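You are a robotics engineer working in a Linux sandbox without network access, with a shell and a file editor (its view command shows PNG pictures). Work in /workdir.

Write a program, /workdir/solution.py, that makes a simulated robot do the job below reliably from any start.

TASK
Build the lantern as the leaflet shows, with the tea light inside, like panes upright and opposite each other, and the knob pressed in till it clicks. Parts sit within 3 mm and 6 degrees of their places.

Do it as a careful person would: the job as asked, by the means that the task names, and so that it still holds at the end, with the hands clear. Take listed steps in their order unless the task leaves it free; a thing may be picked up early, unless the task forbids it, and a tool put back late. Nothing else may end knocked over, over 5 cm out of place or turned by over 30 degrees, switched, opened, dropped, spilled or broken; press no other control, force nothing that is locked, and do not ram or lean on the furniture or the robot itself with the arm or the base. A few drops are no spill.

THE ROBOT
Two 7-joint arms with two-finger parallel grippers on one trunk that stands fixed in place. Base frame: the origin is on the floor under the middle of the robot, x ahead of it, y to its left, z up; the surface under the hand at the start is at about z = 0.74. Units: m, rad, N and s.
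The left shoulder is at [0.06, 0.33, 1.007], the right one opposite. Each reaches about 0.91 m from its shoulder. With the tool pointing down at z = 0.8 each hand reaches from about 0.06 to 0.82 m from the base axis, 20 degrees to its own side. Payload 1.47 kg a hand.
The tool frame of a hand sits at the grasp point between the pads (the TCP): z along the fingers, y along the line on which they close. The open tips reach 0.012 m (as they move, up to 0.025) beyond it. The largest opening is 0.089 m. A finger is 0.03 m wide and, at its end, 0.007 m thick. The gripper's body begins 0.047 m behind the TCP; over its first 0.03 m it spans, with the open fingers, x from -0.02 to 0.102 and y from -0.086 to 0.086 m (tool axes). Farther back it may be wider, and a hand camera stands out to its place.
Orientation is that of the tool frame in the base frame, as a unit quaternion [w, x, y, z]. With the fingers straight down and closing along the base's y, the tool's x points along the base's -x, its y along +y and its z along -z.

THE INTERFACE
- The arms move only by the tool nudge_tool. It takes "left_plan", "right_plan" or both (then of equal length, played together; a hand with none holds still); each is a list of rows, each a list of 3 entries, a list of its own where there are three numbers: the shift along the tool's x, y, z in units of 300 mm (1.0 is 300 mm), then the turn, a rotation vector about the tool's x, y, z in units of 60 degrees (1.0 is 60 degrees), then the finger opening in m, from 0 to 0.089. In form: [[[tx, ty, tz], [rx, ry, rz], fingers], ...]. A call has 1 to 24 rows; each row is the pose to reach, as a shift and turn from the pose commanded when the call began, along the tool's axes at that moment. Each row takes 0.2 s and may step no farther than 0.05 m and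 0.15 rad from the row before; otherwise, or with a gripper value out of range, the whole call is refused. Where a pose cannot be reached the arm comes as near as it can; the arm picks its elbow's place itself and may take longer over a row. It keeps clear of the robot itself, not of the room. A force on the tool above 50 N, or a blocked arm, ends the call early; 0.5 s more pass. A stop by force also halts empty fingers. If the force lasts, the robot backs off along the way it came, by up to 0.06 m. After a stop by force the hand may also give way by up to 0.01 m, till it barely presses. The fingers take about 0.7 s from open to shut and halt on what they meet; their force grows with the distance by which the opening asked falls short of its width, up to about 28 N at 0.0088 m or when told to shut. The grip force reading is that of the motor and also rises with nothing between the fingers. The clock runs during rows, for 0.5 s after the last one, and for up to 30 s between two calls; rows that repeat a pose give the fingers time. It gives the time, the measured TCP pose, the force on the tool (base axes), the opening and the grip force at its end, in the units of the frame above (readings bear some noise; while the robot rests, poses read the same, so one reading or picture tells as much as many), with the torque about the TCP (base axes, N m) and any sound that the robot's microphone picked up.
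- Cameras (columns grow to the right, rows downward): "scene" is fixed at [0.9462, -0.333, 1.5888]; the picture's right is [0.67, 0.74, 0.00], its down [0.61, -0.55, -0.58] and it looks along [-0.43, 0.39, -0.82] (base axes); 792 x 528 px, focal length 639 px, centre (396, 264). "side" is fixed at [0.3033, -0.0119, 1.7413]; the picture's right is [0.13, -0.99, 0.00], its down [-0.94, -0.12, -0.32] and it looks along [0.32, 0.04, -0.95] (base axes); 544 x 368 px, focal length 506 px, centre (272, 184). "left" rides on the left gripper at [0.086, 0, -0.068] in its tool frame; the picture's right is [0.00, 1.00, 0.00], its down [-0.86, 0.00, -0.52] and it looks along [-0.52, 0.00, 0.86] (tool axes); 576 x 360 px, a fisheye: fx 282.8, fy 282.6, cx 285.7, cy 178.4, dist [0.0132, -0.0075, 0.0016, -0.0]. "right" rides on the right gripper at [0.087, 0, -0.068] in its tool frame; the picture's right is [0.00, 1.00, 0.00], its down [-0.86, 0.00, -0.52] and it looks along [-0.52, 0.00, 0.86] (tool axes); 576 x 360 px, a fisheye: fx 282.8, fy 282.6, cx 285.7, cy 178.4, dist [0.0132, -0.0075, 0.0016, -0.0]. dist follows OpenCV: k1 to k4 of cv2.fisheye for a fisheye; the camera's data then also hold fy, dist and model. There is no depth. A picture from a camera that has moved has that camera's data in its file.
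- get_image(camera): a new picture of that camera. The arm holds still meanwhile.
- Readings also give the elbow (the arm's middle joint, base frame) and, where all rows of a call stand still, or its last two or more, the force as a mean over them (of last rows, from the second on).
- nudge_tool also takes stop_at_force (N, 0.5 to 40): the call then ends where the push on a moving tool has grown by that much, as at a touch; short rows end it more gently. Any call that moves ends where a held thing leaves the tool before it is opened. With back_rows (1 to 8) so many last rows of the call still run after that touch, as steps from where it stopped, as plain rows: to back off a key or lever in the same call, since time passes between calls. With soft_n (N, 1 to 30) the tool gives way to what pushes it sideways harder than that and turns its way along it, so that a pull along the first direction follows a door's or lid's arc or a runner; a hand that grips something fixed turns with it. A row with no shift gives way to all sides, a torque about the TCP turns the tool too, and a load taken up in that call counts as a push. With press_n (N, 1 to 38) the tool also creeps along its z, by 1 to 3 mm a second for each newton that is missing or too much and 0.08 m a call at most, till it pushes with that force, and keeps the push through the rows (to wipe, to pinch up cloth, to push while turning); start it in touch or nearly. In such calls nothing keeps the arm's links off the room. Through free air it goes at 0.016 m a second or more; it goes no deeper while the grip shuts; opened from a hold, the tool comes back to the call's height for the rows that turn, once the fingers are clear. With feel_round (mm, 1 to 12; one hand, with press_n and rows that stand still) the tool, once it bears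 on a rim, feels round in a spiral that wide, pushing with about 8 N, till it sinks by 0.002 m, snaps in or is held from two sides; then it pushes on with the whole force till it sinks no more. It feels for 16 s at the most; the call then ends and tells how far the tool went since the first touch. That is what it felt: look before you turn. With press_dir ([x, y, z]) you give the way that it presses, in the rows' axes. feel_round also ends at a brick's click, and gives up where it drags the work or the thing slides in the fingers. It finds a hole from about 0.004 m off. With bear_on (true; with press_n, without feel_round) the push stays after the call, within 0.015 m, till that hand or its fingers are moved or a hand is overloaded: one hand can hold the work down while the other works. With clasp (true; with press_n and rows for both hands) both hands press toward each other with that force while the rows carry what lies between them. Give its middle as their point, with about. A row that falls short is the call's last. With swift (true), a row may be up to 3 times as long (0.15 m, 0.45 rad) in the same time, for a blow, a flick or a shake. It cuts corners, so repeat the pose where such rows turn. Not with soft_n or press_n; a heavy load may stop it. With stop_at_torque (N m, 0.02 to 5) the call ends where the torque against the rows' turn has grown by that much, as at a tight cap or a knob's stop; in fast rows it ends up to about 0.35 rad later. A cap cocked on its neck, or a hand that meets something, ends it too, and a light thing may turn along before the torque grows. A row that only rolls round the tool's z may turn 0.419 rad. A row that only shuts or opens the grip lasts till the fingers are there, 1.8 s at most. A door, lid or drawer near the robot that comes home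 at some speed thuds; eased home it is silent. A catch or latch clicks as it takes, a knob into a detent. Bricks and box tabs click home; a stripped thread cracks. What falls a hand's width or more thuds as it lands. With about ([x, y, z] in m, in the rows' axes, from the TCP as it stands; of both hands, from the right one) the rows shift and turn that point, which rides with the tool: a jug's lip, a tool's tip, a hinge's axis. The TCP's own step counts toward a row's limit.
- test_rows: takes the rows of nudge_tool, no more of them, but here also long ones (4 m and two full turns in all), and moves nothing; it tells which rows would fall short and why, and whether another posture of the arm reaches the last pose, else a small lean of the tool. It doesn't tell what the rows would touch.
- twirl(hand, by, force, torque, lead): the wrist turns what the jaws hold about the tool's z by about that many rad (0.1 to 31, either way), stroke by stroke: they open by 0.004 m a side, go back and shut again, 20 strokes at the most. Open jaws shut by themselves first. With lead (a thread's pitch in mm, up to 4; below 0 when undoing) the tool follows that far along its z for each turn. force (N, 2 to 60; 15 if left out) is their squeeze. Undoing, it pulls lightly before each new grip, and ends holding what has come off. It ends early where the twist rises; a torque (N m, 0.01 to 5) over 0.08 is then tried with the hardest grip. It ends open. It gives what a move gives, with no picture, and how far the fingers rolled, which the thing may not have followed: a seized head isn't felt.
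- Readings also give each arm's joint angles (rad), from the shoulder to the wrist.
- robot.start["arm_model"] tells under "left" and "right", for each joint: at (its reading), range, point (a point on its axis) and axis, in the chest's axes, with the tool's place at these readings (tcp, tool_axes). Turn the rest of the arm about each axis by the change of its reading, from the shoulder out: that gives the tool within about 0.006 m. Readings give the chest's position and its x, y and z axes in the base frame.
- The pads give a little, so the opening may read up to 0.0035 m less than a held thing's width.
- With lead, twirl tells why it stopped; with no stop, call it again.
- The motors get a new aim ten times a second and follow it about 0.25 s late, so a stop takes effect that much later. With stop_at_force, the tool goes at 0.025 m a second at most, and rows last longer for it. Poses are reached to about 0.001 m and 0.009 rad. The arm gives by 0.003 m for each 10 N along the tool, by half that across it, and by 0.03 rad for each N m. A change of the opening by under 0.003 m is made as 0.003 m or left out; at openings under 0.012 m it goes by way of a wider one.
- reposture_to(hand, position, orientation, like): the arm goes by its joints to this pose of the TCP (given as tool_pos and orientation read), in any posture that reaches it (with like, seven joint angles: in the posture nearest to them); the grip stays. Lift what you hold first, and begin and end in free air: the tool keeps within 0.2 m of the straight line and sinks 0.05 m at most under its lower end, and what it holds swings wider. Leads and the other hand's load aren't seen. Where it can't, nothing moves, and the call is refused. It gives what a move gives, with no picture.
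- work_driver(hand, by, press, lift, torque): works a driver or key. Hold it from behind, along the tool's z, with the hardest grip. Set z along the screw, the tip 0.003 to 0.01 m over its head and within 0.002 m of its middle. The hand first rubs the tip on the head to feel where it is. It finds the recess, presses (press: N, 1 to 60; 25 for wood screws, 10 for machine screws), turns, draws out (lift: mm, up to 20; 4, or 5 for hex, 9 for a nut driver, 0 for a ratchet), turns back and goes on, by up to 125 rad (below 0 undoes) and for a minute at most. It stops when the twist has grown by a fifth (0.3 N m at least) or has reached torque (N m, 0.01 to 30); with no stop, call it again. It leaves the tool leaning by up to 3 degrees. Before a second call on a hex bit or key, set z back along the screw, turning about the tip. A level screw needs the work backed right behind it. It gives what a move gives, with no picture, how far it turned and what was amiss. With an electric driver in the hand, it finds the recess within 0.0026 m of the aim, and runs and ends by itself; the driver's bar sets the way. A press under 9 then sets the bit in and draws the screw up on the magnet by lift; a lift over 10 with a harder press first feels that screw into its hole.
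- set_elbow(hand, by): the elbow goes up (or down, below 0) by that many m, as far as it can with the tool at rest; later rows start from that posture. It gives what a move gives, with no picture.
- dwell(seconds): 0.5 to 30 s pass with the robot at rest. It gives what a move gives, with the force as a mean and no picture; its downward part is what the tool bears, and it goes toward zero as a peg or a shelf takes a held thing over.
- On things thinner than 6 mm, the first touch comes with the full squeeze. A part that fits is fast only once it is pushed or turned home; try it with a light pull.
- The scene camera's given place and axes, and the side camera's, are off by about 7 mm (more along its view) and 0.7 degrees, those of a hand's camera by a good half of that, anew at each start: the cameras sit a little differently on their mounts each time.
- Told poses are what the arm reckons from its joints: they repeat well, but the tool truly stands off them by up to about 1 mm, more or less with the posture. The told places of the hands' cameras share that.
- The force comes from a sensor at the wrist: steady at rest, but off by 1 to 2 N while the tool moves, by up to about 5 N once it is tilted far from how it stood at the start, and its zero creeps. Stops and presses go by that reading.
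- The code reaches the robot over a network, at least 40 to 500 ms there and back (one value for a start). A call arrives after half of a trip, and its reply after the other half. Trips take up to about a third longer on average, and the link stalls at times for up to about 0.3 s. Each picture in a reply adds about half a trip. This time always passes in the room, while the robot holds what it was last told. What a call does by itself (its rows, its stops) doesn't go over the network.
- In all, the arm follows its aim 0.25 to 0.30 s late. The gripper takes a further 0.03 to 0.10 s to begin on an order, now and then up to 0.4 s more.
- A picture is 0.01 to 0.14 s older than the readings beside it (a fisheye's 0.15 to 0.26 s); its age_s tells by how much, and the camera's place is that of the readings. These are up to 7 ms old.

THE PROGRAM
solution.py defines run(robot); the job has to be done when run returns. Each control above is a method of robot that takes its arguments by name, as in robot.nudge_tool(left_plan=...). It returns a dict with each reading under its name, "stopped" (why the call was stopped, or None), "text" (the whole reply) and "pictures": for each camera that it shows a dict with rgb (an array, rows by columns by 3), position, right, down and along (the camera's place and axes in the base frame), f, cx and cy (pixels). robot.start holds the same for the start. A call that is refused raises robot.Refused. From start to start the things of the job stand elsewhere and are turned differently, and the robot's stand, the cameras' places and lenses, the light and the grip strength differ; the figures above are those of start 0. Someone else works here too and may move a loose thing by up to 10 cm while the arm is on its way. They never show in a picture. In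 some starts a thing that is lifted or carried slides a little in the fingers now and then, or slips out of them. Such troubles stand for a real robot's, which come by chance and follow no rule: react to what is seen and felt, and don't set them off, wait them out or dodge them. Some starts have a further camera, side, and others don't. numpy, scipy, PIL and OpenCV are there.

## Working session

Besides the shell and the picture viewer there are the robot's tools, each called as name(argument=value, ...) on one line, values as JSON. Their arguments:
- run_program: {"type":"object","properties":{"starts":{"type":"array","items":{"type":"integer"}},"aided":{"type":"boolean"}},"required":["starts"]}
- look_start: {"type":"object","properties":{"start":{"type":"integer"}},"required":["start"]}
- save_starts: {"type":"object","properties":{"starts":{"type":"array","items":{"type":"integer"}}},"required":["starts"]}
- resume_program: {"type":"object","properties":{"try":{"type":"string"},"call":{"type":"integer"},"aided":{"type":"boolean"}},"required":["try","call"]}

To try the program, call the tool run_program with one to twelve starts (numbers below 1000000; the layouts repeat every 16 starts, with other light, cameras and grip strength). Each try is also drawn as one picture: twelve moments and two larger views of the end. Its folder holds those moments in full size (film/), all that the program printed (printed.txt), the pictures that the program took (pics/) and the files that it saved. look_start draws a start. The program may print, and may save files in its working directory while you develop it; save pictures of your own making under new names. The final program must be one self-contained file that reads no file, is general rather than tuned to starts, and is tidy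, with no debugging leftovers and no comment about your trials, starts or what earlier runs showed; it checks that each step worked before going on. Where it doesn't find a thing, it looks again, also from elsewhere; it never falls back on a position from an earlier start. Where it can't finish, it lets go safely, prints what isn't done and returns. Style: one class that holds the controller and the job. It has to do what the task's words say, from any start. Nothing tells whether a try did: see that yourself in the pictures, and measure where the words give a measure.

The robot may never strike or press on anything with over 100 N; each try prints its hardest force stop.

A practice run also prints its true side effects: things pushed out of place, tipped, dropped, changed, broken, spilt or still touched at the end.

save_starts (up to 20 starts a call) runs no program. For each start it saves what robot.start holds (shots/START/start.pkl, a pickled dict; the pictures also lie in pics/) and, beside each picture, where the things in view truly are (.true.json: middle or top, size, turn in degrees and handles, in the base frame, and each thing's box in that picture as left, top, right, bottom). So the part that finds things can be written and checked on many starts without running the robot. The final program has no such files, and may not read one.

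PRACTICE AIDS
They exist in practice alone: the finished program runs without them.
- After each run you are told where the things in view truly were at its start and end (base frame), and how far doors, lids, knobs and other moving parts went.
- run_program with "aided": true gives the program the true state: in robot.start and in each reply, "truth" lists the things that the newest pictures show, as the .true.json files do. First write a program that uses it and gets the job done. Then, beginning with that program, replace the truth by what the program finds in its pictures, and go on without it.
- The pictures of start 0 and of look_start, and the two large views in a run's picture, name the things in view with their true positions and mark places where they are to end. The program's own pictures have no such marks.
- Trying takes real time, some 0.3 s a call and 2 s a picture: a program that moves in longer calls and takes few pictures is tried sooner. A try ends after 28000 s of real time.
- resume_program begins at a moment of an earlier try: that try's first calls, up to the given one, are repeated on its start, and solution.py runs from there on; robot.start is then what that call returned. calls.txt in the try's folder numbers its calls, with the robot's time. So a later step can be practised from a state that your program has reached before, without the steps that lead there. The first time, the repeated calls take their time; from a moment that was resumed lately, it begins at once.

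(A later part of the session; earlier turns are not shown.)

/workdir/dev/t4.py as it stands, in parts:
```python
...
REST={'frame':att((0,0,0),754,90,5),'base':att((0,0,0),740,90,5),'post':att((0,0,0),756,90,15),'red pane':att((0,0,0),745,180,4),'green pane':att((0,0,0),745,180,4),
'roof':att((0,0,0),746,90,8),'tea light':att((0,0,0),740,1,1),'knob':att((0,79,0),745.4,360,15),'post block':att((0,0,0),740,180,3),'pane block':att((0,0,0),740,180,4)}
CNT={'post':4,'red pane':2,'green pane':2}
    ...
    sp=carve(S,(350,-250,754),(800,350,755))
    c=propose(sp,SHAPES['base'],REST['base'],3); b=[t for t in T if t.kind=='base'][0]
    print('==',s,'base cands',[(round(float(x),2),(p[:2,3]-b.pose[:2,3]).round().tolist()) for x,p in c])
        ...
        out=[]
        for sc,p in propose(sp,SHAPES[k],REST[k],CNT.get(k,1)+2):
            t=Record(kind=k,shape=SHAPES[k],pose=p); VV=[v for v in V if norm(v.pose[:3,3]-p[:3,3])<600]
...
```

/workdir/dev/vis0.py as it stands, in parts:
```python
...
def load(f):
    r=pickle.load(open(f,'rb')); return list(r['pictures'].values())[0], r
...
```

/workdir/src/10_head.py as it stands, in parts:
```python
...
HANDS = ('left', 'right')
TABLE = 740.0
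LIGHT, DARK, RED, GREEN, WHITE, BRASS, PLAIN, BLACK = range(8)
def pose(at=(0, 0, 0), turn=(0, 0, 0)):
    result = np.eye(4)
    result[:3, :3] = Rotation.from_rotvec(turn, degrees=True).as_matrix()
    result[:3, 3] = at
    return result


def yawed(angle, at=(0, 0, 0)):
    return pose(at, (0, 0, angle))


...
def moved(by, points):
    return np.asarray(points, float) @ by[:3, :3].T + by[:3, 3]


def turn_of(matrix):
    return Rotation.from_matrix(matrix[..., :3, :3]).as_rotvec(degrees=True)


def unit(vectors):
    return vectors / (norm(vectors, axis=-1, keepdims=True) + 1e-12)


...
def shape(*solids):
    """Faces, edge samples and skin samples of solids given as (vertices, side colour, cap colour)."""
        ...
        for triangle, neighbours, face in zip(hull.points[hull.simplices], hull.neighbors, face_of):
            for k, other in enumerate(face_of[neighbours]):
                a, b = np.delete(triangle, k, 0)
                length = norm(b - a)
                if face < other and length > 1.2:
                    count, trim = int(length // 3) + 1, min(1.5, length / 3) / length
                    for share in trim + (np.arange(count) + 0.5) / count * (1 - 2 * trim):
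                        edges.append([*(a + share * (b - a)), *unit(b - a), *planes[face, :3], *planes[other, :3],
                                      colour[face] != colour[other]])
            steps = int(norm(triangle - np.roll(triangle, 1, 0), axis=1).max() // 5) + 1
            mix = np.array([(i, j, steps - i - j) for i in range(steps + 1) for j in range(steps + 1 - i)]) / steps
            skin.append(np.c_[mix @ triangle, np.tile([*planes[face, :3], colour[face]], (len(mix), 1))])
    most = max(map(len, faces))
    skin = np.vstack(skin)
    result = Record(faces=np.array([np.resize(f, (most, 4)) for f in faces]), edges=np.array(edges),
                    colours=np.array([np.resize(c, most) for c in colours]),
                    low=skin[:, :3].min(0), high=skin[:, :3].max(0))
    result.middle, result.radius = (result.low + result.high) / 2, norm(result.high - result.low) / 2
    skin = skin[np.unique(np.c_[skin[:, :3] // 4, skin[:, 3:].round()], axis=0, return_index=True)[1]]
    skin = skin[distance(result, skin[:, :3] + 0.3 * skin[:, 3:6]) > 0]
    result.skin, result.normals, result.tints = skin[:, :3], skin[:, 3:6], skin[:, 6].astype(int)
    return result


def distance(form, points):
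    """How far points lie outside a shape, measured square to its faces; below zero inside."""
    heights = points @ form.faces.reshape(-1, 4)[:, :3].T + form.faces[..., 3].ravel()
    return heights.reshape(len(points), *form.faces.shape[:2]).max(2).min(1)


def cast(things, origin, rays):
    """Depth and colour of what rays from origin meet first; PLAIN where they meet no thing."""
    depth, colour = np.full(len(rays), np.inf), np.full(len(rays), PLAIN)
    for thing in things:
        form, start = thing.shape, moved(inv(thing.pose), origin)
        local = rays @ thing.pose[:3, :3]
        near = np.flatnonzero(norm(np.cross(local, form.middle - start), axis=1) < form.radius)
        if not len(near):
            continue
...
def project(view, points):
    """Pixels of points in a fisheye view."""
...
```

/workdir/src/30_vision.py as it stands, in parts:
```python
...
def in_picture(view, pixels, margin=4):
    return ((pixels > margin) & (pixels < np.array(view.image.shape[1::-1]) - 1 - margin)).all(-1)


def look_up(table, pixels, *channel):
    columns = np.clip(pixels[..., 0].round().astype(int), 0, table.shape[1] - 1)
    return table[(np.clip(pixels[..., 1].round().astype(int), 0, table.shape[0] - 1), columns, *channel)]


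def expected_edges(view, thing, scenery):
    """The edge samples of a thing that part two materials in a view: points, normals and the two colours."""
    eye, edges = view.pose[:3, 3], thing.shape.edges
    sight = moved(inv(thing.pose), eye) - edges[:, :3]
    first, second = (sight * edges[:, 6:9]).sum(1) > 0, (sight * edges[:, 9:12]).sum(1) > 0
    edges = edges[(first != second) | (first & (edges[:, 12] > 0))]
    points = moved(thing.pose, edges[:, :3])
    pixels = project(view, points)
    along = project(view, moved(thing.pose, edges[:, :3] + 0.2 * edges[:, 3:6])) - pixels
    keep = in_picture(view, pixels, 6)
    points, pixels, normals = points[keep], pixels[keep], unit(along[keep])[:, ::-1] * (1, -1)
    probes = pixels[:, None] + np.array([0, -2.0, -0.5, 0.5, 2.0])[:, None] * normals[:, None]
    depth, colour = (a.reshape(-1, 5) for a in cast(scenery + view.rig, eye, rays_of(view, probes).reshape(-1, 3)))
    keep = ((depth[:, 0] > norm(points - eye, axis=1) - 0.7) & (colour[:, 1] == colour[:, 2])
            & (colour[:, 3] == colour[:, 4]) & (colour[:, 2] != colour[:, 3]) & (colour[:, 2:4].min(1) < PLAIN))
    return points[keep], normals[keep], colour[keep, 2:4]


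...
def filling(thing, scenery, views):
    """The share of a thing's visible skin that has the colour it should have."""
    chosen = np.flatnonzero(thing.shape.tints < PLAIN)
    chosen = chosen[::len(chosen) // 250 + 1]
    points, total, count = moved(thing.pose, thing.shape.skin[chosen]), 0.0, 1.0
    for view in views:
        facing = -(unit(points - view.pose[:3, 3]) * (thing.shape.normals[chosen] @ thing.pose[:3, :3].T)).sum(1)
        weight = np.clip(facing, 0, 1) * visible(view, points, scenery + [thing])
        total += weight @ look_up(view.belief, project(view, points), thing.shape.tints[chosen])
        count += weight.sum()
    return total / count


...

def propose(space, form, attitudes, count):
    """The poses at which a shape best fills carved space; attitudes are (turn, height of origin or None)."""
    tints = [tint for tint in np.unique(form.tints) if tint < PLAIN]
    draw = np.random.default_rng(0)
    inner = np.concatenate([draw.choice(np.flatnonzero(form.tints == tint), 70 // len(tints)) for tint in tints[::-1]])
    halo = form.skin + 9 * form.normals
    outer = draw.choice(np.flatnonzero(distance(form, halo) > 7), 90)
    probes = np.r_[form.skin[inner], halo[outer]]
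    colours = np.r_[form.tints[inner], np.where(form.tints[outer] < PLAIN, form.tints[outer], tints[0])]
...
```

```bash
cd /workdir; df -h /workdir | tail -1; python - <<'E'
s=open('src/10_head.py').read()
s=s.replace("""                                      colour[face] != colour[other]])""","""                                      colour[face], colour[other]])""")
s=s.replace("""skin[:, 6].astype(int)
    return result
""","""skin[:, 6].astype(int)
    result.probes = outline_probes(result)
    return result


def outline_probes(form):
    \"\"\"Pairs of points just inside and outside a shape's edges: inner, outer, edge, two normals, colour, crease.\"\"\"
    edges = form.edges.copy()
    swap = edges[:, 12] > edges[:, 13]
    edges[swap, 6:] = edges[swap][:, [9, 10, 11, 6, 7, 8, 13, 12]]
    points, first, second, crease = edges[:, :3], edges[:, 6:9], edges[:, 9:12], edges[:, 12:13] != edges[:, 13:]
    outward = unit(np.where(crease, second - first * (first * second).sum(1, keepdims=True), first + second))
    inner, outer = points - 3.5 * outward, points + 4 * outward
    inner = np.where(distance(form, inner)[:, None] > 0.1, points - 2 * outward, inner)
    keep = (edges[:, 12] < PLAIN) & (distance(form, outer) > np.where(crease[:, 0], 0.5, 2))
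    keep &= ~crease[:, 0] | (distance(form, inner + 0.3 * first) > 0)
    return np.random.default_rng(0).permutation(np.c_[inner, outer, points, first, second, edges[:, 12], crease][keep])[:120]
""")
open('src/10_head.py','w').write(s)
s=open('src/30_vision.py').read()
s=s.replace("(first & (edges[:, 12] > 0))","(first & (edges[:, 12] != edges[:, 13]))")
i=s.index('def propose')
s=s[:i]+'''def outline_scores(form, poses, views):
    """For many poses of a shape: how well its outline parts its own colour from the rest in the views."""
    probes, total, count = form.probes, 0.0, 25.0
    colours = probes[:, 15].astype(int)
    for view in views:
        eye = np.einsum('hji,hj->hi', poses[:, :3, :3], view.pose[:3, 3] - poses[:, :3, 3])
        first, second = (eye @ n.T > (n * probes[:, 6:9]).sum(1) for n in (probes[:, 9:12], probes[:, 12:15]))
        rows, columns = np.nonzero(np.where(probes[:, 16] > 0, first, first != second) & (norm(eye, axis=1) < 620)[:, None])
        inner, outer = (project(view, (probes[:, k:k + 3] @ poses[:, :3, :3].transpose(0, 2, 1))[rows, columns]
                                + poses[rows, :3, 3]) for k in (0, 3))
        seen = in_picture(view, outer, 1) & ~look_up(view.hidden, inner)
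        own = look_up(view.belief, inner, colours[columns])
        total += np.bincount(rows, seen * own * (1 - 0.9 * look_up(view.belief, outer, colours[columns])), len(poses))
        count += np.bincount(rows, seen, len(poses))
    return total / count


def propose(space, form, attitudes):
    """Poses at which a shape lies within carved space; attitudes are (turn, height of its origin or None)."""
    tints = [tint for tint in np.unique(form.tints)[::-1] if tint < PLAIN]
    draw = np.random.default_rng(0)
    inner = np.concatenate([draw.choice(np.flatnonzero(form.tints == tint), 50 // len(tints)) for tint in tints])
    strides = np.array([space.size[1] * space.size[2], space.size[2], 1])
    seeds = np.flatnonzero(space.agreement[:, tints[0]] > 0.4)
    cells, poses, scores = np.stack(np.unravel_index(seeds, space.size), 1), [np.zeros((0, 4, 4))], [[]]
    for turn, height in attitudes:
        offsets = moved(turn, form.skin[inner])
        origins = space.points[seeds] - offsets[0]
        if height is None:
            chosen = np.flatnonzero(abs(origins[:, 2] + moved(turn, form.skin[::5])[:, 2].min() - TABLE - 10) < 15)
            chosen = chosen[::len(chosen) // 300 + 1]
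        else:
            chosen = np.flatnonzero(abs(origins[:, 2] - height) <= space.step / 2)
            origins[:, 2] = height
        at = cells[chosen, None] + ((offsets - offsets[0]) / space.step).round().astype(int)
        score = space.agreement[np.clip(at, 0, space.size - 1) @ strides, form.tints[inner]].mean(1)
        poses.append(np.tile(turn, ((score > 0.35).sum(), 1, 1)))
        poses[-1][:, :3, 3] = origins[chosen[score > 0.35]]
        scores.append(score[score > 0.35])
    scores = np.concatenate(scores)
    return np.concatenate(poses)[np.argsort(-scores - 0.25 * draw.random(len(scores)))[:2500]]


def best_poses(form, poses, views, count, jitter):
    """The few distinct poses that suit the views best, each improved by random trials of the given size."""
    draw, scores, result = np.random.default_rng(0), outline_scores(form, poses, views), []
    middles = poses[:, :3, :3] @ form.middle + poses[:, :3, 3]
    while len(result) < count and len(scores) and scores.max() > 0.08:
        best = poses[scores.argmax()]
        scores[norm(middles - moved(best, form.middle), axis=1) < 14] = 0
        for size in (1, 0.7, 0.4):
            steps = np.r_[np.zeros((1, 6)), draw.normal(size=(50, 6))] * jitter * size
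            trials, middle = np.tile(np.eye(4), (len(steps), 1, 1)), pose(moved(best, form.middle))
            trials[:, :3, :3], trials[:, :3, 3] = Rotation.from_rotvec(steps[:, 3:], degrees=True).as_matrix(), steps[:, :3]
            trials = middle @ trials @ inv(middle) @ best
            marks = outline_scores(form, trials, views)
            best = trials[marks.argmax()]
        result.append((marks.max(), best))
    return [best for _, best in sorted(result, key=lambda entry: -entry[0])]


'''
open('src/30_vision.py','w').write(s)
s=open('dev/t4.py').read()
s=s.replace("c=propose(sp,SHAPES['base'],REST['base'],3);","c=best_poses(SHAPES['base'],propose(sp,SHAPES['base'],REST['base']),S,3,(3,3,0,0,0,3)); c=[(outline_scores(SHAPES['base'],p[None],S)[0],p) for p in c];")
s=s.replace("for sc,p in propose(sp,SHAPES[k],REST[k],CNT.get(k,1)+2):","for p in best_poses(SHAPES[k],propose(sp,SHAPES[k],REST[k]),V,CNT.get(k,1)+2,(2,2,0,0,0,6 if k in('post','knob') else 2)):\n            sc=outline_scores(SHAPES[k],p[None],V)[0]")
open('dev/t4.py','w').write(s)
E
python dev/t4.py 16 17 18 19 20 21 22 23 | cut -c1-230
```

```text
/dev/vda        252G  1.9G   80G   3% /
== 16 base cands [(0.68, [1.0, -1.0]), (0.55, [0.0, 5.0]), (0.3, [-285.0, 73.0])]
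left 0.99 [ 1.92 -0.63  2.93] [-0.38 -0.27  0.24] [ 1.92 -0.62  2.93] [-0.08  0.16 -1.66] [0.97, 0.97, 0.96, 0.98, 0.97, 0.97, 0.97]
right 0.99 [-0.15 -1.8  -1.08] [-0.27 -0.44  0.04] [-0.15 -1.8  -1.08] [-0.55  1.35 -0.49] [0.97, 0.95, 0.97, 0.98, 0.98, 0.98, 0.98]
   frame *0.85/0.87/0.88 [ 0.5  0.2 -1.2] 0 | 0.60/0.75/0.87 | *0.54/0.87/0.88 [ 0.5  0.2 -1.2] 0
   base *0.90/0.91/0.00 [-0.4  0.6 -0.9] -0 | 0.67/0.93/0.00 | 0.52/0.37/0.00
   post *0.69/0.77/0.84 [ 0.3 -0.4 -0.1] -0 | *0.69/0.79/0.85 [ 0.4 -0.2 -0.1] 1 | *0.60/0.78/0.86 [ 0.8 -0.1 -0.8] -1 | *0.59/0.88/0.87 [ 0.2  0.1 -0.5] 1 | *0.42/0.91/0.82 [ 0.2 -0.5 -0.2] -0 | 0.27/0.36/0.74
   red pane *0.70/0.57/0.72 [-0.  -0.7 -0.4] 0 | *0.65/0.78/0.73 [ 1.2 -1.8 -1. ] 1 | 0.50/0.48/0.57 | 0.42/0.46/0.50
   green pane *0.62/0.51/0.80 [-1.1 -0.2 -1.6] -0 | *0.48/0.63/0.76 [-0.4 -0.5 -1.4] 0 | 0.40/0.68/0.72 | 0.36/0.31/0.58
   roof *0.63/0.86/0.82 [-0.7  1.   0.1] 0 | *0.46/0.84/0.82 [-0.8  0.9  0. ] 0 | *0.43/0.85/0.82 [-1.   0.8 -0.1] 0
   tea light *0.81/0.90/0.47 [0.1 0.6 1. ] 34
   knob *0.41/0.86/0.64 [ 1.5 -0.1 -1.3] 34
   post block 0.24/0.26/0.68 | 0.22/0.23/0.78 | 0.20/0.07/0.69
   pane block 0.48/0.42/0.65 | 0.39/0.50/0.60 | 0.38/0.43/0.63
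time 1.8 2.0 9.2
== 17 base cands [(0.73, [2.0, 1.0]), (0.43, [-17.0, 5.0]), (0.3, [6.0, 20.0])]
left 0.98 [-0.97  1.27  2.59] [0.24 0.14 0.2 ] [ 0.67  2.46 -0.55] [ 0.91 -0.31 -0.93] [0.98, 0.94, 0.95, 0.98, 0.95, 0.98, 0.96]
right 0.99 [ 0.22  2.99 -4.04] [0.91 0.05 0.19] [ 0.25  2.96 -4.07] [ 0.27  0.57 -0.64] [0.97, 0.98, 0.97, 0.98, 0.98, 0.98, 0.97]
   frame *0.80/0.79/0.88 [ 2.5  1.1 -0.9] 0 | 0.55/0.75/0.89 | *0.41/0.78/0.88 [ 2.5  1.2 -0.3] -0
   base *0.90/0.94/0.00 [ 0.9 -0.2 -1. ] -1 | 0.62/0.56/0.00 | 0.50/0.11/0.00
   post *0.75/0.66/0.79 [ 2.3 -1.4 -0.2] 1 | *0.67/0.73/0.80 [ 2.2 -1.3  0.8] -1 | *0.62/0.64/0.82 [ 2.2 -0.2  0.5] 2 | *0.59/0.76/0.83 [ 2.1 -1.1  0.3] 1 | *0.43/0.79/0.78 [ 2.2 -1.3  1.2] 1 | *0.39/0.58/0.80 [ 1.1 -3.8 -0.3] -18
   red pane *0.65/0.50/0.71 [ 1.1 -2.7  1. ] -0 | *0.61/0.52/0.62 [ 1.  -3.2  1. ] -1 | 0.43/0.23/0.42 | 0.38/0.22/0.37
   green pane *0.58/0.48/0.69 [ 0.3 -2.4 -0.3] -1 | *0.54/0.39/0.62 [ 1.4 -2.2  0.4] 0 | 0.38/0.31/0.34 | 0.37/0.32/0.45
   roof *0.62/0.88/0.85 [ 0.2  0.1 -0.7] -0 | 0.38/0.52/0.67 | 0.37/0.42/0.61
   tea light *0.75/0.82/0.43 [1.  0.2 0.1] -21
   knob *0.78/0.71/0.68 [ 1.8 -0.8 -0.2] 3 | *0.35/0.13/0.30 [ 0.6 -7.5  1.5] 45 | 0.35/0.11/0.13
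   post block 0.34/0.32/0.61 | 0.26/0.17/0.53 | 0.21/0.13/0.64
   pane block *0.54/0.71/0.79 [ 0.4 -1.3  0.4] 0 | *0.40/0.69/0.79 [ 0.4 -1.2  0.5] -0 | 0.35/0.30/0.48
time 1.6 1.9 9.4
== 18 base cands [(0.77, [-174.0, 285.0]), (0.62, [-1.0, 3.0]), (0.46, [-173.0, 298.0])]
left 0.99 [ 1.46  2.54 -9.51] [ 0.16  0.2  -0.53] [  2.28   2.81 -10.65] [ 0.31 -0.01 -0.13] [0.97, 0.96, 0.98, 0.98, 0.97, 0.98, 0.97]
right 0.98 [ 2.29 -0.04 -0.32] [-0.2   0.27  0.3 ] [ 3.    0.18 -1.03] [-0.53  0.68 -1.54] [0.97, 0.96, 0.96, 0.98, 0.97, 0.97, 0.95]
   frame *0.79/0.83/0.85 [ 1.9 -1.5 -0.3] 1 | 0.60/0.68/0.88 | *0.43/0.84/0.86 [ 1.4 -1.4 -0.1] 1
   base *0.91/0.81/0.00 [ 0.4  0.1 -0.6] 0 | 0.64/0.83/0.00 | 0.49/0.36/0.00
   post *0.68/0.50/0.85 [ 1.3  2.1 -0.6] -15 | *0.57/0.51/0.81 [ 2.1  1.3 -0.9] -2 | *0.51/0.55/0.88 [ 1.6 -0.1  0.9] -1 | *0.49/0.63/0.84 [ 1.8  0.4 -0.6] -5 | 0.48/0.25/0.68 | *0.39/0.50/0.75 [-2.2 -5.   2.8] -19
   red pane *0.65/0.41/0.73 [1.9 0.3 0. ] 1 | *0.60/0.50/0.75 [ 1.9 -0.4  2.7] -0 | 0.46/0.26/0.49 | 0.39/0.11/0.58
   green pane *0.51/0.44/0.80 [ 0.8 -2.1  1.6] -0 | *0.36/0.58/0.76 [1.5 2.1 0.1] -1 | 0.30/0.32/0.68 | 0.30/0.26/0.36
   roof *0.64/0.69/0.77 [ 1.3  2.  -0.5] 0 | *0.46/0.67/0.76 [ 1.7  1.8 -0.5] 1 | *0.42/0.28/0.63 [-3.5 -6.1 -1.6] 24
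   tea light *0.63/0.88/0.43 [ 0.9 -1.3 -0.2] 8 | 0.13/0.11/0.14
   knob *0.72/0.65/0.61 [-0.9  0.3 -1.7] -33 | *0.33/0.11/0.43 [ 1.2  0.7 -1. ] 6 | 0.15/0.07/0.09
   post block 0.23/0.36/0.78 | 0.20/0.06/0.68 | 0.20/0.07/0.74
   pane block 0.34/0.08/0.49 | 0.33/0.10/0.61 | 0.32/0.43/0.56
time 1.5 1.7 8.5
== 19 base cands [(0.61, [2.0, 2.0]), (0.43, [-0.0, 9.0]), (0.29, [-171.0, 188.0])]
left 0.99 [0.83 1.86 1.42] [-0.31 -0.1  -0.07] [-0.49  4.22 -9.6 ] [ 0.37  0.24 -0.58] [0.98, 0.97, 0.98, 0.98, 0.98, 0.98, 0.96]
right 0.99 [-0.91 -2.82  0.7 ] [-0.01  0.44 -0.8 ] [  1.13   3.23 -27.07] [-0.08  0.3  -0.95] [0.98, 0.98, 0.98, 0.98, 0.97, 0.97, 0.96]
   frame *0.81/0.95/0.88 [-1.   0.  -0.5] -0 | 0.54/0.79/0.87 | *0.42/0.95/0.88 [-1.  -0.  -0.4] -0
   base *0.90/0.98/0.00 [ 0.2  0.1 -0.7] -0 | 0.56/0.83/0.00 | 0.49/0.34/0.00
   post *0.78/0.92/0.81 [-0.1  1.   0.6] -0 | *0.72/0.87/0.86 [-0.5  0.2  0.1] 0 | *0.71/0.70/0.83 [-0.4 -0.5  2.6] -14 | *0.63/0.91/0.86 [-0.5  0.2  1.1] -2 | *0.52/0.94/0.89 [-0.3  0.6  0.5] -1 | 0.34/0.44/0.57
   red pane *0.63/0.61/0.70 [ 0.1  0.9 -1.2] -0 | *0.62/0.56/0.59 [-0.8  1.2 -0.3] -0 | *0.42/0.45/0.60 [-2.2  2.  -0.6] 0 | 0.39/0.41/0.35
   green pane *0.70/0.67/0.72 [-0.5  1.  -0.4] -0 | *0.59/0.58/0.69 [-0.6  0.8 -1.2] -0 | *0.50/0.83/0.89 [-0.2  0.1 -1.5] -1 | 0.45/0.41/0.62
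   roof *0.64/0.97/0.82 [-0.3  0.2 -0.1] 1 | *0.51/0.96/0.81 [-0.2  0.1 -0. ] 1 | *0.42/0.56/0.77 [-4.   4.1 -0.1] 1
   tea light *0.79/0.95/0.51 [-0.5  0.5  0.5] -29
   knob *0.81/0.92/0.66 [-0.9 -0.5 -0.2] 34 | *0.44/0.63/0.56 [ 1.  -4.   1.3] 13
   post block *0.70/0.89/0.85 [ 0.3  0.6 -0.7] 0 | 0.57/0.72/0.76 | 0.32/0.21/0.62
   pane block *0.66/0.85/0.72 [-0.3  0.5  0.3] -0 | 0.41/0.43/0.53 | 0.34/0.23/0.58
time 1.6 1.7 8.7
== 20 base cands [(0.42, [3.0, -8.0]), (0.31, [2.0, 10.0]), (0.3, [-167.0, -58.0])]
left 0.99 [-0.35  5.19 -5.52] [-0.37  0.21 -0.56] [-0.34  5.19 -5.52] [-0.49  0.34 -1.71] [0.98, 0.96, 0.98, 0.98, 0.96, 0.98, 0.97]
right 0.93 [3.72 2.39 4.36] [ 0.48 -0.52  0.73] [3.72 2.39 4.36] [-1.04 -0.12 -3.58] [0.98, 0.88, 0.79, 0.82, 0.97, 0.98, 0.97]
   frame *0.81/0.78/0.89 [-1.9 -0.4 -0.5] 1 | 0.50/0.65/0.88 | 0.38/0.33/0.14
   base *0.90/0.80/0.00 [-0.5  0.1 -1.7] -0 | 0.72/0.75/0.00 | 0.46/0.36/0.00
   post *0.66/0.63/0.84 [-0.1  4.6 -2.9] 1 | *0.58/0.60/0.87 [-2.   4.7 -1.1] 1 | *0.48/0.57/0.80 [ 0.2  5.4 -2.2] 5 | *0.47/0.46/0.87 [-2.1  3.  -0.4] -22 | *0.46/0.52/0.87 [-0.1  5.1 -2.3] 44 | 0.44/0.18/0.34
   red pane *0.63/0.64/0.56 [ 3.8 -2.4 -4.3] -2 | *0.61/0.67/0.53 [ 3.8 -0.6 -2.8] 0 | *0.57/0.51/0.56 [ 2.9  0.1 -2.4] -1 | 0.39/0.30/0.20
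   green pane *0.58/0.47/0.71 [1.  1.4 2.1] -1 | *0.52/0.41/0.62 [ 2.2 -2.3 -1.2] -4 | *0.48/0.54/0.64 [-1.4  1.8  1.5] -4 | 0.38/0.04/0.41
   roof *0.54/0.60/0.82 [ 1.6 -1.8 -2.5] 1 | *0.50/0.48/0.81 [-1.2  0.6 -1.5] -2 | 0.31/0.32/0.62
   tea light *0.61/0.64/0.45 [-0.8  2.6  0.1] -33
   knob *0.65/0.66/0.58 [ 0.7  3.4 -1.6] 36 | *0.44/0.48/0.33 [ 2.5 -1.9 -5.4] 41 | 0.17/0.16/0.10
   post block 0.29/0.21/0.55 | 0.27/0.17/0.56 | 0.20/0.11/0.57
   pane block *0.51/0.59/0.71 [ 1.7  1.1 -0.6] 1 | 0.43/0.34/0.55 | 0.35/0.10/0.51
time 1.7 1.9 8.7
== 21 base cands [(0.62, [69.0, 206.0]), (0.61, [78.0, 207.0]), (0.6, [5.0, -0.0])]
left 0.9 [ 1.42 -0.91  0.9 ] [-0.07  0.41  0.62] [ 1.22 -0.11  0.15] [-0.8  -0.8  -4.12] [0.96, 0.96, 0.98, 0.43, 0.93, 0.98, 0.95]
right 0.99 [-2.38  1.02 -8.23] [-0.31  0.26 -0.49] [-3.57  1.27 -9.5 ] [-0.31  0.25 -2.14] [0.98, 0.97, 0.97, 0.98, 0.97, 0.97, 0.98]
   frame *0.79/0.68/0.85 [-0.3 -0.3 -3.7] -0 | 0.49/0.68/0.88 | *0.38/0.31/0.86 [-0.6  6.6 -1.3] -0
   base *0.83/0.81/0.00 [-0.6 -0.4 -4.3] -0 | 0.82/0.81/0.00 | 0.45/0.29/0.00
   post *0.71/0.61/0.82 [-0.7  0.2 -1.6] 11 | *0.69/0.77/0.85 [-0.2  1.5 -3.5] -2 | *0.65/0.73/0.83 [ 0.7  0.8 -3.1] 3 | *0.63/0.71/0.80 [-0.2  0.6 -2. ] 12 | *0.59/0.75/0.79 [-0.8  0.6 -1.9] 5 | *0.47/0.82/0.79 [-0.  -0.1 -3.6] 5
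   red pane *0.65/0.49/0.79 [ 0.1 -0.9 -1. ] 1 | *0.61/0.62/0.75 [-0.   0.1 -2.5] 0 | 0.45/0.59/0.69 | 0.42/0.07/0.64
   green pane *0.65/0.66/0.73 [ 0.6  0.2 -3.5] 1 | *0.59/0.62/0.69 [ 0.2 -0.2 -1.1] 1 | 0.39/0.11/0.48 | 0.36/0.49/0.53
   roof *0.65/0.75/0.85 [ 0.5 -0.2 -4.6] -0 | *0.51/0.78/0.86 [ 0.6  0.5 -4.4] -0 | 0.38/0.63/0.85
   tea light *0.67/0.72/0.52 [-1.   0.3 -3.4] -2
   knob *0.67/0.57/0.61 [-0.5  1.2 -1.9] -0
   post block 0.27/0.29/0.79 | 0.17/0.03/0.69 | 0.16/0.04/0.65
   pane block 0.41/0.20/0.50 | 0.40/0.18/0.61 | 0.33/0.15/0.51
time 1.5 1.7 8.7
== 22 base cands [(0.61, [3.0, -4.0]), (0.51, [-2.0, 176.0]), (0.49, [10.0, 179.0])]
left 0.99 [ 3.6   2.29 -7.5 ] [0.46 0.11 0.63] [ 3.62  2.29 -7.5 ] [-0.55 -0.43 -0.34] [0.97, 0.98, 0.95, 0.98, 0.96, 0.98, 0.97]
right 0.99 [-3.49 -2.89 -8.42] [-0.31  0.24  0.6 ] [-3.49 -2.89 -8.42] [ 0.24 -0.56 -0.7 ] [0.98, 0.96, 0.97, 0.98, 0.97, 0.98, 0.97]
   frame *0.86/0.93/0.87 [-0.2 -0.4 -0.5] -1 | 0.55/0.82/0.88 | *0.43/0.94/0.87 [-0.2 -0.5 -0.4] -1
   base *0.90/0.95/0.00 [-0.2 -0.4 -1.1] -0 | 0.73/0.90/0.00 | 0.47/0.38/0.00
   post *0.83/0.90/0.87 [ 0.5 -1.6  1.1] -1 | *0.78/0.91/0.87 [-0.1 -0.4  0.3] 1 | *0.73/0.78/0.82 [-0.2 -0.4  0.7] -2 | *0.73/0.88/0.85 [-0.1 -1.   0.7] -1 | *0.49/0.81/0.81 [-0.4 -2.   0.7] -7 | *0.46/0.83/0.83 [-0.1 -0.4  0.6] 
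   red pane *0.66/0.55/0.72 [ 0.3 -3.  -1. ] -0 | *0.58/0.62/0.72 [ 0.6 -3.  -0.9] -0 | 0.37/0.53/0.59 | 0.34/0.59/0.54
   green pane *0.62/0.53/0.79 [ 1.4 -1.  -1.2] -0 | *0.51/0.57/0.72 [ 0.6 -3.2 -1. ] -0 | 0.36/0.21/0.61 | 0.34/0.27/0.55
   roof *0.59/0.85/0.87 [-1.  -0.6 -0.2] -0 | *0.46/0.51/0.80 [ 6.9 -2.8  0.2] -1 | *0.42/0.88/0.86 [-1.1 -0.4 -0. ] -0
   tea light *0.78/0.86/0.53 [ 0.3 -1.   0.3] -8
   knob *0.49/0.44/0.52 [ 2.3 -6.6 -0.1] 22 | *0.26/0.30/0.38 [ 0.2 -1.1  1.2] 11
   post block *0.64/0.81/0.87 [ 0.6 -0.8 -0.7] -0 | 0.54/0.69/0.77 | 0.23/0.19/0.51
   pane block 0.35/0.19/0.44 | 0.32/0.35/0.54 | 0.29/0.19/0.48
time 1.6 1.7 9.1
== 23 base cands [(0.77, [-18.0, 232.0]), (0.73, [-18.0, 232.0]), (0.4, [1.0, 228.0])]
left 0.34 [-1.19 -0.86  2.94] [-0.04  0.22 -0.37] [ 0.06  0.31 -7.71] [  3.04 228.82   4.23] [0.33, 0.33, 0.34, 0.34, 0.35, 0.37, 0.0]
right 0.4 [2.55 2.08 1.3 ] [ 0.12 -0.78  0.36] [-0.63  2.2  -9.25] [  5.58 227.6    4.39] [0.46, 0.49, 0.35, 0.4, 0.37, 0.0, 0.34]
   frame *0.81/0.84/0.87 [ 0.1  0.9 -1.5] -0 | 0.56/0.67/0.86 | *0.38/0.83/0.87 [ 0.1  0.9 -1.5] -0
   base *0.89/0.82/0.00 [ 0.4  0.3 -3.2] 0 | 0.79/0.97/0.00 | 0.50/0.31/0.00
   post *0.77/0.70/0.87 [ 1.6  2.5 -1.4] 0 | *0.69/0.66/0.82 [ 0.3  1.6 -0.6] -0 | *0.65/0.78/0.86 [ 0.5  2.1 -1.5] 3 | *0.62/0.74/0.86 [ 1.5  2.5 -1.3] 0 | *0.60/0.81/0.88 [ 0.   2.  -0.1] 1 | 0.40/0.54/0.83
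   red pane *0.60/0.50/0.72 [ 2.9  0.3 -2.4] -1 | *0.54/0.60/0.65 [ 3.4 -0.8 -2.5] -1 | 0.35/0.23/0.59 | 0.33/0.36/0.59
   green pane *0.56/0.49/0.76 [ 0.7 -3.2 -2.9] -1 | *0.52/0.60/0.74 [ 1.7 -1.5 -3.6] -0 | 0.37/0.28/0.44 | 0.33/0.42/0.65
   roof *0.57/0.76/0.87 [ 0.6  0.7 -1. ] -0 | *0.48/0.58/0.86 [ 6.4  0.1 -1.5] -0 | *0.47/0.62/0.82 [-2.   0.9 -1. ] -0
   tea light *0.74/0.80/0.44 [ 0.5  0.9 -0.2] -15
   knob *0.67/0.66/0.59 [-0.7  1.2 -1.8] -36 | *0.34/0.68/0.60 [-0.4  2.1 -1.5] -41
   post block 0.30/0.31/0.82 | 0.19/0.05/0.74 | 0.19/0.10/0.80
   pane block 0.43/0.25/0.44 | 0.38/0.32/0.51 | 0.34/0.20/0.44
time 1.5 1.8 8.8
```

```bash
cd /workdir; python - <<'E'
s=open('src/10_head.py').read()
s=s.replace("    skin = skin[distance(result, skin[:, :3] + 0.3 * skin[:, 3:6]) > 0]\n","    skin = np.random.default_rng(0).permutation(skin[distance(result, skin[:, :3] + 0.3 * skin[:, 3:6]) > 0])\n")
open('src/10_head.py','w').write(s)
s=open('src/30_vision.py').read()
s=s.replace("""    chosen = np.flatnonzero(thing.shape.tints < PLAIN)
    chosen = chosen[::len(chosen) // 250 + 1]
""","""    chosen = np.flatnonzero(thing.shape.tints < PLAIN)[:250]
""").replace("form.skin[::5]","form.skin[:200]")
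open('src/30_vision.py','w').write(s)
E
cat > src/40_arm.py <<'E'
def arm_of(start, hand):
    """The arm's kinematic chain in the base frame."""
    model, chest = start['arm_model'][hand], pose(np.array(start['chest position']) * 1000)
    chest[:3, :3] = np.array(start['chest axes']).T
    tool = pose(np.array(model['tcp']) * 1000)
    tool[:3, :3] = Rotation.from_matrix(np.array(model['tool_axes']).T).as_matrix()
    return Record(at=np.array(model['at']), limits=np.array(model['range']), tool=chest @ tool,
                  points=moved(chest, np.array(model['point']) * 1000), axes=unit(np.array(model['axis']) @ chest[:3, :3].T))


def forward(arm, joints):
    """Tool poses, joint places and joint axes for rows of joint angles."""
    turn, shift, points, axes = np.tile(np.eye(3), (len(joints), 1, 1)), 0, [], []
    for k in range(7):
        points.append(turn @ arm.points[k] + shift)
        axes.append(turn @ arm.axes[k])
        cross, angle = np.cross(np.eye(3), arm.axes[k]), (joints[:, k] - arm.at[k])[:, None, None]
        turn = turn @ (np.eye(3) + np.sin(angle) * cross + (1 - np.cos(angle)) * (cross @ cross))
        shift = points[-1] - turn @ arm.points[k]
    tools = np.tile(np.eye(4), (len(joints), 1, 1))
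    tools[:, :3, :3], tools[:, :3, 3] = turn @ arm.tool[:3, :3], turn @ arm.tool[:3, 3] + shift
    return tools, np.stack(points, 1), np.stack(axes, 1)


def solve_from(arm, goals, joints):
    """Joint angles for tool poses, sought from the given ones; rows are NaN where a pose is out of easy reach."""
    joints, ease = joints.copy(), np.array([1, 1, 0.05, 1, 0.6, 1, 1])
    for _ in range(22):
        tools, points, axes = forward(arm, joints)
        miss = np.c_[(goals - tools)[:, :3, 3] / 300, np.radians(turn_of(goals @ tools.transpose(0, 2, 1) * (np.arange(4) < 3)))]
        rates = np.concatenate([np.cross(axes, tools[:, None, :3, 3] - points) / 300, axes], 2) * ease[:, None]
        step = ease * (rates @ np.linalg.solve(rates.transpose(0, 2, 1) @ rates + 3e-4 * np.eye(6), miss[..., None]))[..., 0]
        joints += step / np.maximum(1, abs(step).max(1, keepdims=True) / 0.4)
        joints[:, 3] = np.maximum(joints[:, 3], 0.5)
    good = (norm(miss, axis=1) < 0.003) & (joints[:, 3] > 0.62)
    good &= ((joints > arm.limits[:, 0] + 0.12) & (joints < arm.limits[:, 1] - 0.12)).all(1)
    return np.where(good[:, None], joints, np.nan)


def solve(arm, goals):
    """Joint angles for tool poses with the elbow up, trying a few postures in turn."""
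    result = np.full((len(goals), 7), np.nan)
    outward = goals[:, :3, 3] - 200 * goals[:, :3, 2] - arm.points[0]
    for swivel, wrist in ((0, 0), (0, 1.1), (0, -1.1), (0.6, 0), (-0.6, 0)):
        todo = np.flatnonzero(np.isnan(result[:, 0]) & (norm(outward, axis=1) < 790))
        if len(todo):
            joints = np.tile([0, 0.3, swivel, 1.7, wrist, 1.0, 0], (len(todo), 1))
            joints[:, 0] = np.arctan2(outward[todo, 1], outward[todo, 0]) * np.sign(arm.axes[0, 2]) - swivel
            tools, _, axes = forward(arm, joints)
            twist = Rotation.from_matrix(goals[todo, :3, :3] @ tools[:, :3, :3].transpose(0, 2, 1)).as_quat(True)
            joints[:, 6] = 2 * np.arctan2((twist[:, :3] * axes[:, 6]).sum(1), twist[:, 3])
            result[todo] = solve_from(arm, goals[todo], joints)
    return result


def strain(joints):
    """The cost of postures: stretched, twisted or near the end of the wrist's turn."""
    return (25 * np.maximum(0, 0.95 - joints[..., 3]) + 5 * abs(joints[..., 2]) + 3 * abs(joints[..., 4])
            + 15 * np.maximum(0, abs(joints[..., 6]) - 2.5))


def downward(yaw, pitch=0, at=(0, 0, 0)):
    """A tool pose with the fingers down; at yaw 0 its camera is on the robot's side."""
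    return yawed(yaw, at) @ pose(turn=(0, 180 + pitch, 0))


def lean_of(tools):
    return np.degrees(np.arccos(np.clip(-tools[..., 2, 2], -1, 1)))


def gap_between(pieces, obstacles, limit=30.0):
    """The least distance from some things to the table and to other things."""
    gap = limit
    for piece in pieces:
        form, centre = piece.shape, moved(piece.pose, piece.shape.middle)
        if centre[2] - form.radius < TABLE + gap:
            gap = min(gap, (form.skin @ piece.pose[2, :3]).min() + piece.pose[2, 3] - TABLE)
        for other in obstacles:
            if norm(moved(other.pose, other.shape.middle) - centre) < form.radius + other.shape.radius + gap:
                points = moved(inv(piece.pose) @ other.pose, other.shape.skin)
                points = points[((points > form.low - limit) & (points < form.high + limit)).all(1)]
                gap = min(gap, distance(form, points).min()) if len(points) else gap
    return gap


def overreach(pieces):
    """How far things reach into the back of the table, where the leaflet and the boxes stand."""
    points = np.vstack([moved(piece.pose, piece.shape.skin[:150]) for piece in pieces])
    return max(0, (points[:, 0] - 770 - 0.35 * (points[:, 2] - TABLE))[points[:, 2] < TABLE + 290].max(initial=0))


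E
python - <<'E'
s=open('/workdir/src/40_arm.py').read()
s=s.replace("np.radians(turn_of(goals @ tools.transpose(0, 2, 1) * (np.arange(4) < 3)))]","\n                     np.radians(turn_of(goals[:, :3, :3] @ tools[:, :3, :3].transpose(0, 2, 1)))]").replace("/ 300, \n","/ 300,\n")
open('/workdir/src/40_arm.py','w').write(s)
E
cat > dev/t5.py <<'E'
from t_common import *
st=pickle.load(open('shots/0/start.pkl','rb'))
for h in HANDS:
    arm=arm_of(st,h); print(forward(arm,np.array([st[h+'_joint angles']]))[0][0][:3,3],st[h+'_tool_pos'])
arm=arm_of(st,'right')
G=np.array([downward(y,p,(550,0,z)) for z,p in((900,0),(920,45),(920,-45),(920,-85),(820,-85)) for y in range(0,360,30)])
t=time.time(); q=solve(arm,G); print(time.time()-t)
for g,x in zip(G,q): print(g[:3,2],g[:3,0],x,forward(arm,x[None])[1][0,[3,5],2])
G=np.array([downward(np.random.rand()*360,0,(np.random.rand()*500+300,0,900)) for _ in range(1000)])
t=time.time(); q=solve(arm,G); print(time.time()-t, np.isnan(q[:,0])[G[:,0,3]<650].mean(),G[~np.isnan(q[:,0]),0,3].max())
E
python dev/t5.py
```

```text
[ 470.29  303.88 1013.25] [0.47, 0.3039, 1.0132]
[ 441.11 -139.45 1052.64] [0.4408, -0.14, 1.0527]
0.06379246711730957
[ 0.  0. -1.] [-1.  0. -0.] [ 0.59  0.46 -0.    1.62 -0.    1.06 -2.55] [1245.86 1146.75]
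[ 0.  0. -1.] [-0.87 -0.5  -0.  ] [ 0.11  0.54  0.6   1.61 -0.33  1.1  -2.87] [1236.7  1146.75]
[ 0.  0. -1.] [-0.5  -0.87 -0.  ] [ 0.59  0.46 -0.    1.62 -0.    1.06  2.69] [1245.88 1146.75]
[ 0.  0. -1.] [-0. -1. -0.] [ 0.59  0.46 -0.    1.62 -0.    1.06  2.16] [1245.88 1146.75]
[-0.  0. -1.] [ 0.5  -0.87 -0.  ] [ 0.59  0.46 -0.    1.62 -0.    1.06  1.64] [1245.87 1146.75]
[-0.  0. -1.] [ 0.87 -0.5  -0.  ] [ 0.59  0.46 -0.    1.62 -0.    1.06  1.12] [1245.85 1146.75]
[-0.  0. -1.] [ 1. -0. -0.] [ 0.59  0.46 -0.    1.62 -0.    1.06  0.59] [1245.83 1146.75]
[-0. -0. -1.] [ 0.87  0.5  -0.  ] [ 0.59  0.46 -0.    1.62 -0.    1.06  0.07] [1245.82 1146.75]
[-0. -0. -1.] [ 0.5   0.87 -0.  ] [ 0.59  0.46 -0.    1.62 -0.    1.06 -0.45] [1245.81 1146.75]
[-0. -0. -1.] [ 0.  1. -0.] [ 0.59  0.46 -0.    1.62 -0.    1.06 -0.98] [1245.81 1146.75]
[ 0. -0. -1.] [-0.5   0.87 -0.  ] [ 0.59  0.46 -0.    1.62 -0.    1.06 -1.5 ] [1245.83 1146.75]
[ 0. -0. -1.] [-0.87  0.5  -0.  ] [ 0.59  0.46 -0.    1.62 -0.    1.06 -2.03] [1245.84 1146.75]
[-0.71  0.   -0.71] [-0.71  0.    0.71] [nan nan nan nan nan nan nan] [nan nan]
[-0.61 -0.35 -0.71] [-0.61 -0.35  0.71] [nan nan nan nan nan nan nan] [nan nan]
[-0.35 -0.61 -0.71] [-0.35 -0.61  0.71] [nan nan nan nan nan nan nan] [nan nan]
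[-0.   -0.71 -0.71] [-0.   -0.71  0.71] [nan nan nan nan nan nan nan] [nan nan]
[ 0.35 -0.61 -0.71] [ 0.35 -0.61  0.71] [ 0.87  0.64 -0.    1.4  -0.73  1.46  2.14] [1210.76 1123.34]
[ 0.61 -0.35 -0.71] [ 0.61 -0.35  0.71] [ 0.83  0.36 -0.    1.86 -0.98  0.98  1.95] [1262.24 1114.39]
[ 0.71 -0.   -0.71] [ 0.71 -0.    0.71] [ 0.67  0.21 -0.    2.12 -1.28  0.47  1.75] [1283.21 1104.14]
[ 0.61  0.35 -0.71] [0.61 0.35 0.71] [ 0.81  0.23 -0.04  2.25  1.02 -0.2  -0.83] [1280.12 1058.16]
[ 0.35  0.61 -0.71] [0.35 0.61 0.71] [ 0.57  0.19  0.    2.15  1.36  0.33 -1.7 ] [1284.67 1101.28]
[ 0.    0.71 -0.71] [0.   0.71 0.71] [ 0.39  0.31  0.    1.95  1.05  0.85 -1.9 ] [1270.34 1111.8 ]
[-0.35  0.61 -0.71] [-0.35  0.61  0.71] [ 0.32  0.56  0.    1.55  0.79  1.33 -2.09] [1227.97 1121.07]
[-0.61  0.35 -0.71] [-0.61  0.35  0.71] [ 0.34  0.94  0.    0.88  0.59  1.84 -2.26] [1137.75 1128.87]
[ 0.71  0.   -0.71] [-0.71  0.   -0.71] [ 0.67  0.21 -0.    2.12 -1.28  0.47 -1.39] [1283.2  1104.09]
[ 0.61  0.35 -0.71] [-0.61 -0.35 -0.71] [ 0.79  0.24 -0.01  2.22  1.15 -0.2   2.19] [1279.37 1063.06]
[ 0.35  0.61 -0.71] [-0.35 -0.61 -0.71] [0.57 0.19 0.   2.15 1.37 0.33 1.44] [1284.68 1101.24]
[ 0.    0.71 -0.71] [-0.   -0.71 -0.71] [0.39 0.31 0.   1.95 1.05 0.85 1.24] [1270.36 1111.75]
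[-0.35  0.61 -0.71] [ 0.35 -0.61 -0.71] [0.32 0.56 0.   1.55 0.79 1.33 1.05] [1227.98 1121.01]
[-0.61  0.35 -0.71] [ 0.61 -0.35 -0.71] [0.34 0.94 0.   0.88 0.59 1.84 0.88] [1137.75 1128.81]
[-0.71  0.   -0.71] [ 0.71 -0.   -0.71] [nan nan nan nan nan nan nan] [nan nan]
[-0.61 -0.35 -0.71] [ 0.61  0.35 -0.71] [nan nan nan nan nan nan nan] [nan nan]
[-0.35 -0.61 -0.71] [ 0.35  0.61 -0.71] [nan nan nan nan nan nan nan] [nan nan]
[-0.   -0.71 -0.71] [ 0.    0.71 -0.71] [nan nan nan nan nan nan nan] [nan nan]
[ 0.35 -0.61 -0.71] [-0.35  0.61 -0.71] [ 0.87  0.64 -0.    1.4  -0.73  1.46 -1.  ] [1210.67 1123.27]
[ 0.61 -0.35 -0.71] [-0.61  0.35 -0.71] [ 0.83  0.36 -0.    1.86 -0.98  0.98 -1.19] [1262.2  1114.33]
[ 1.    0.   -0.09] [-0.09  0.   -1.  ] [ 0.87  0.34 -0.    2.27 -2.16  1.16 -0.44] [1265.44 1010.01]
[ 0.86  0.5  -0.09] [-0.08 -0.04 -1.  ] [ 0.12  0.81  0.6   2.34  0.07 -1.42  2.71] [1177.27  872.63]
[ 0.5   0.86 -0.09] [-0.04 -0.08 -1.  ] [0.37 0.3  0.   2.33 2.36 1.09 0.35] [1271.84 1012.47]
[ 0.    1.   -0.09] [-0.   -0.09 -1.  ] [0.19 0.52 0.   2.   1.68 1.38 0.62] [1235.3  1002.94]
[-0.5   0.86 -0.09] [ 0.04 -0.08 -1.  ] [0.16 0.87 0.   1.4  1.26 1.78 0.82] [1154.91  993.05]
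[-0.86  0.5  -0.09] [ 0.08 -0.04 -1.  ] [nan nan nan nan nan nan nan] [nan nan]
[-1.    0.   -0.09] [ 0.09 -0.   -1.  ] [nan nan nan nan nan nan nan] [nan nan]
[-0.86 -0.5  -0.09] [ 0.08  0.04 -1.  ] [nan nan nan nan nan nan nan] [nan nan]
[-0.5  -0.86 -0.09] [ 0.04  0.08 -1.  ] [nan nan nan nan nan nan nan] [nan nan]
[-0.   -1.   -0.09] [ 0.    0.09 -1.  ] [nan nan nan nan nan nan nan] [nan nan]
[ 0.5  -0.86 -0.09] [-0.04  0.08 -1.  ] [ 1.01  1.   -0.    1.17 -1.2   1.91 -0.88] [1120.44  989.63]
[ 0.86 -0.5  -0.09] [-0.08  0.04 -1.  ] [ 1.01  0.6  -0.    1.87 -1.54  1.48 -0.68] [1219.25 1000.42]
[ 1.    0.   -0.09] [-0.09  0.   -1.  ] [ 0.9   0.63 -0.    2.18 -2.2   1.28 -0.26] [1213.51  914.55]
[ 0.86  0.5  -0.09] [-0.08 -0.04 -1.  ] [ 0.1   1.19  0.59  2.15 -0.11 -1.54  2.58] [1076.05  777.27]
[ 0.5   0.86 -0.09] [-0.04 -0.08 -1.  ] [0.35 0.59 0.   2.26 2.4  1.26 0.2 ] [1221.06  915.74]
[ 0.    1.   -0.09] [-0.   -0.09 -1.  ] [0.19 0.77 0.   1.9  1.7  1.4  0.46] [1180.57  909.24]
[-0.5   0.86 -0.09] [ 0.04 -0.08 -1.  ] [0.17 1.09 0.   1.29 1.25 1.74 0.71] [1095.18  898.81]
[-0.86  0.5  -0.09] [ 0.08 -0.04 -1.  ] [nan nan nan nan nan nan nan] [nan nan]
[-1.    0.   -0.09] [ 0.09 -0.   -1.  ] [nan nan nan nan nan nan nan] [nan nan]
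[-0.86 -0.5  -0.09] [ 0.08  0.04 -1.  ] [nan nan nan nan nan nan nan] [nan nan]
[-0.5  -0.86 -0.09] [ 0.04  0.08 -1.  ] [nan nan nan nan nan nan nan] [nan nan]
[-0.   -1.   -0.09] [ 0.    0.09 -1.  ] [nan nan nan nan nan nan nan] [nan nan]
[ 0.5  -0.86 -0.09] [-0.04  0.08 -1.  ] [ 1.01  1.23 -0.    1.05 -1.17  1.87 -0.79] [1056.73  894.89]
[ 0.86 -0.5  -0.09] [-0.08  0.04 -1.  ] [ 1.01  0.84 -0.    1.77 -1.56  1.47 -0.53] [1163.6   906.79]
0.27908754348754883 0.01692524682651622 683.734662312625
```

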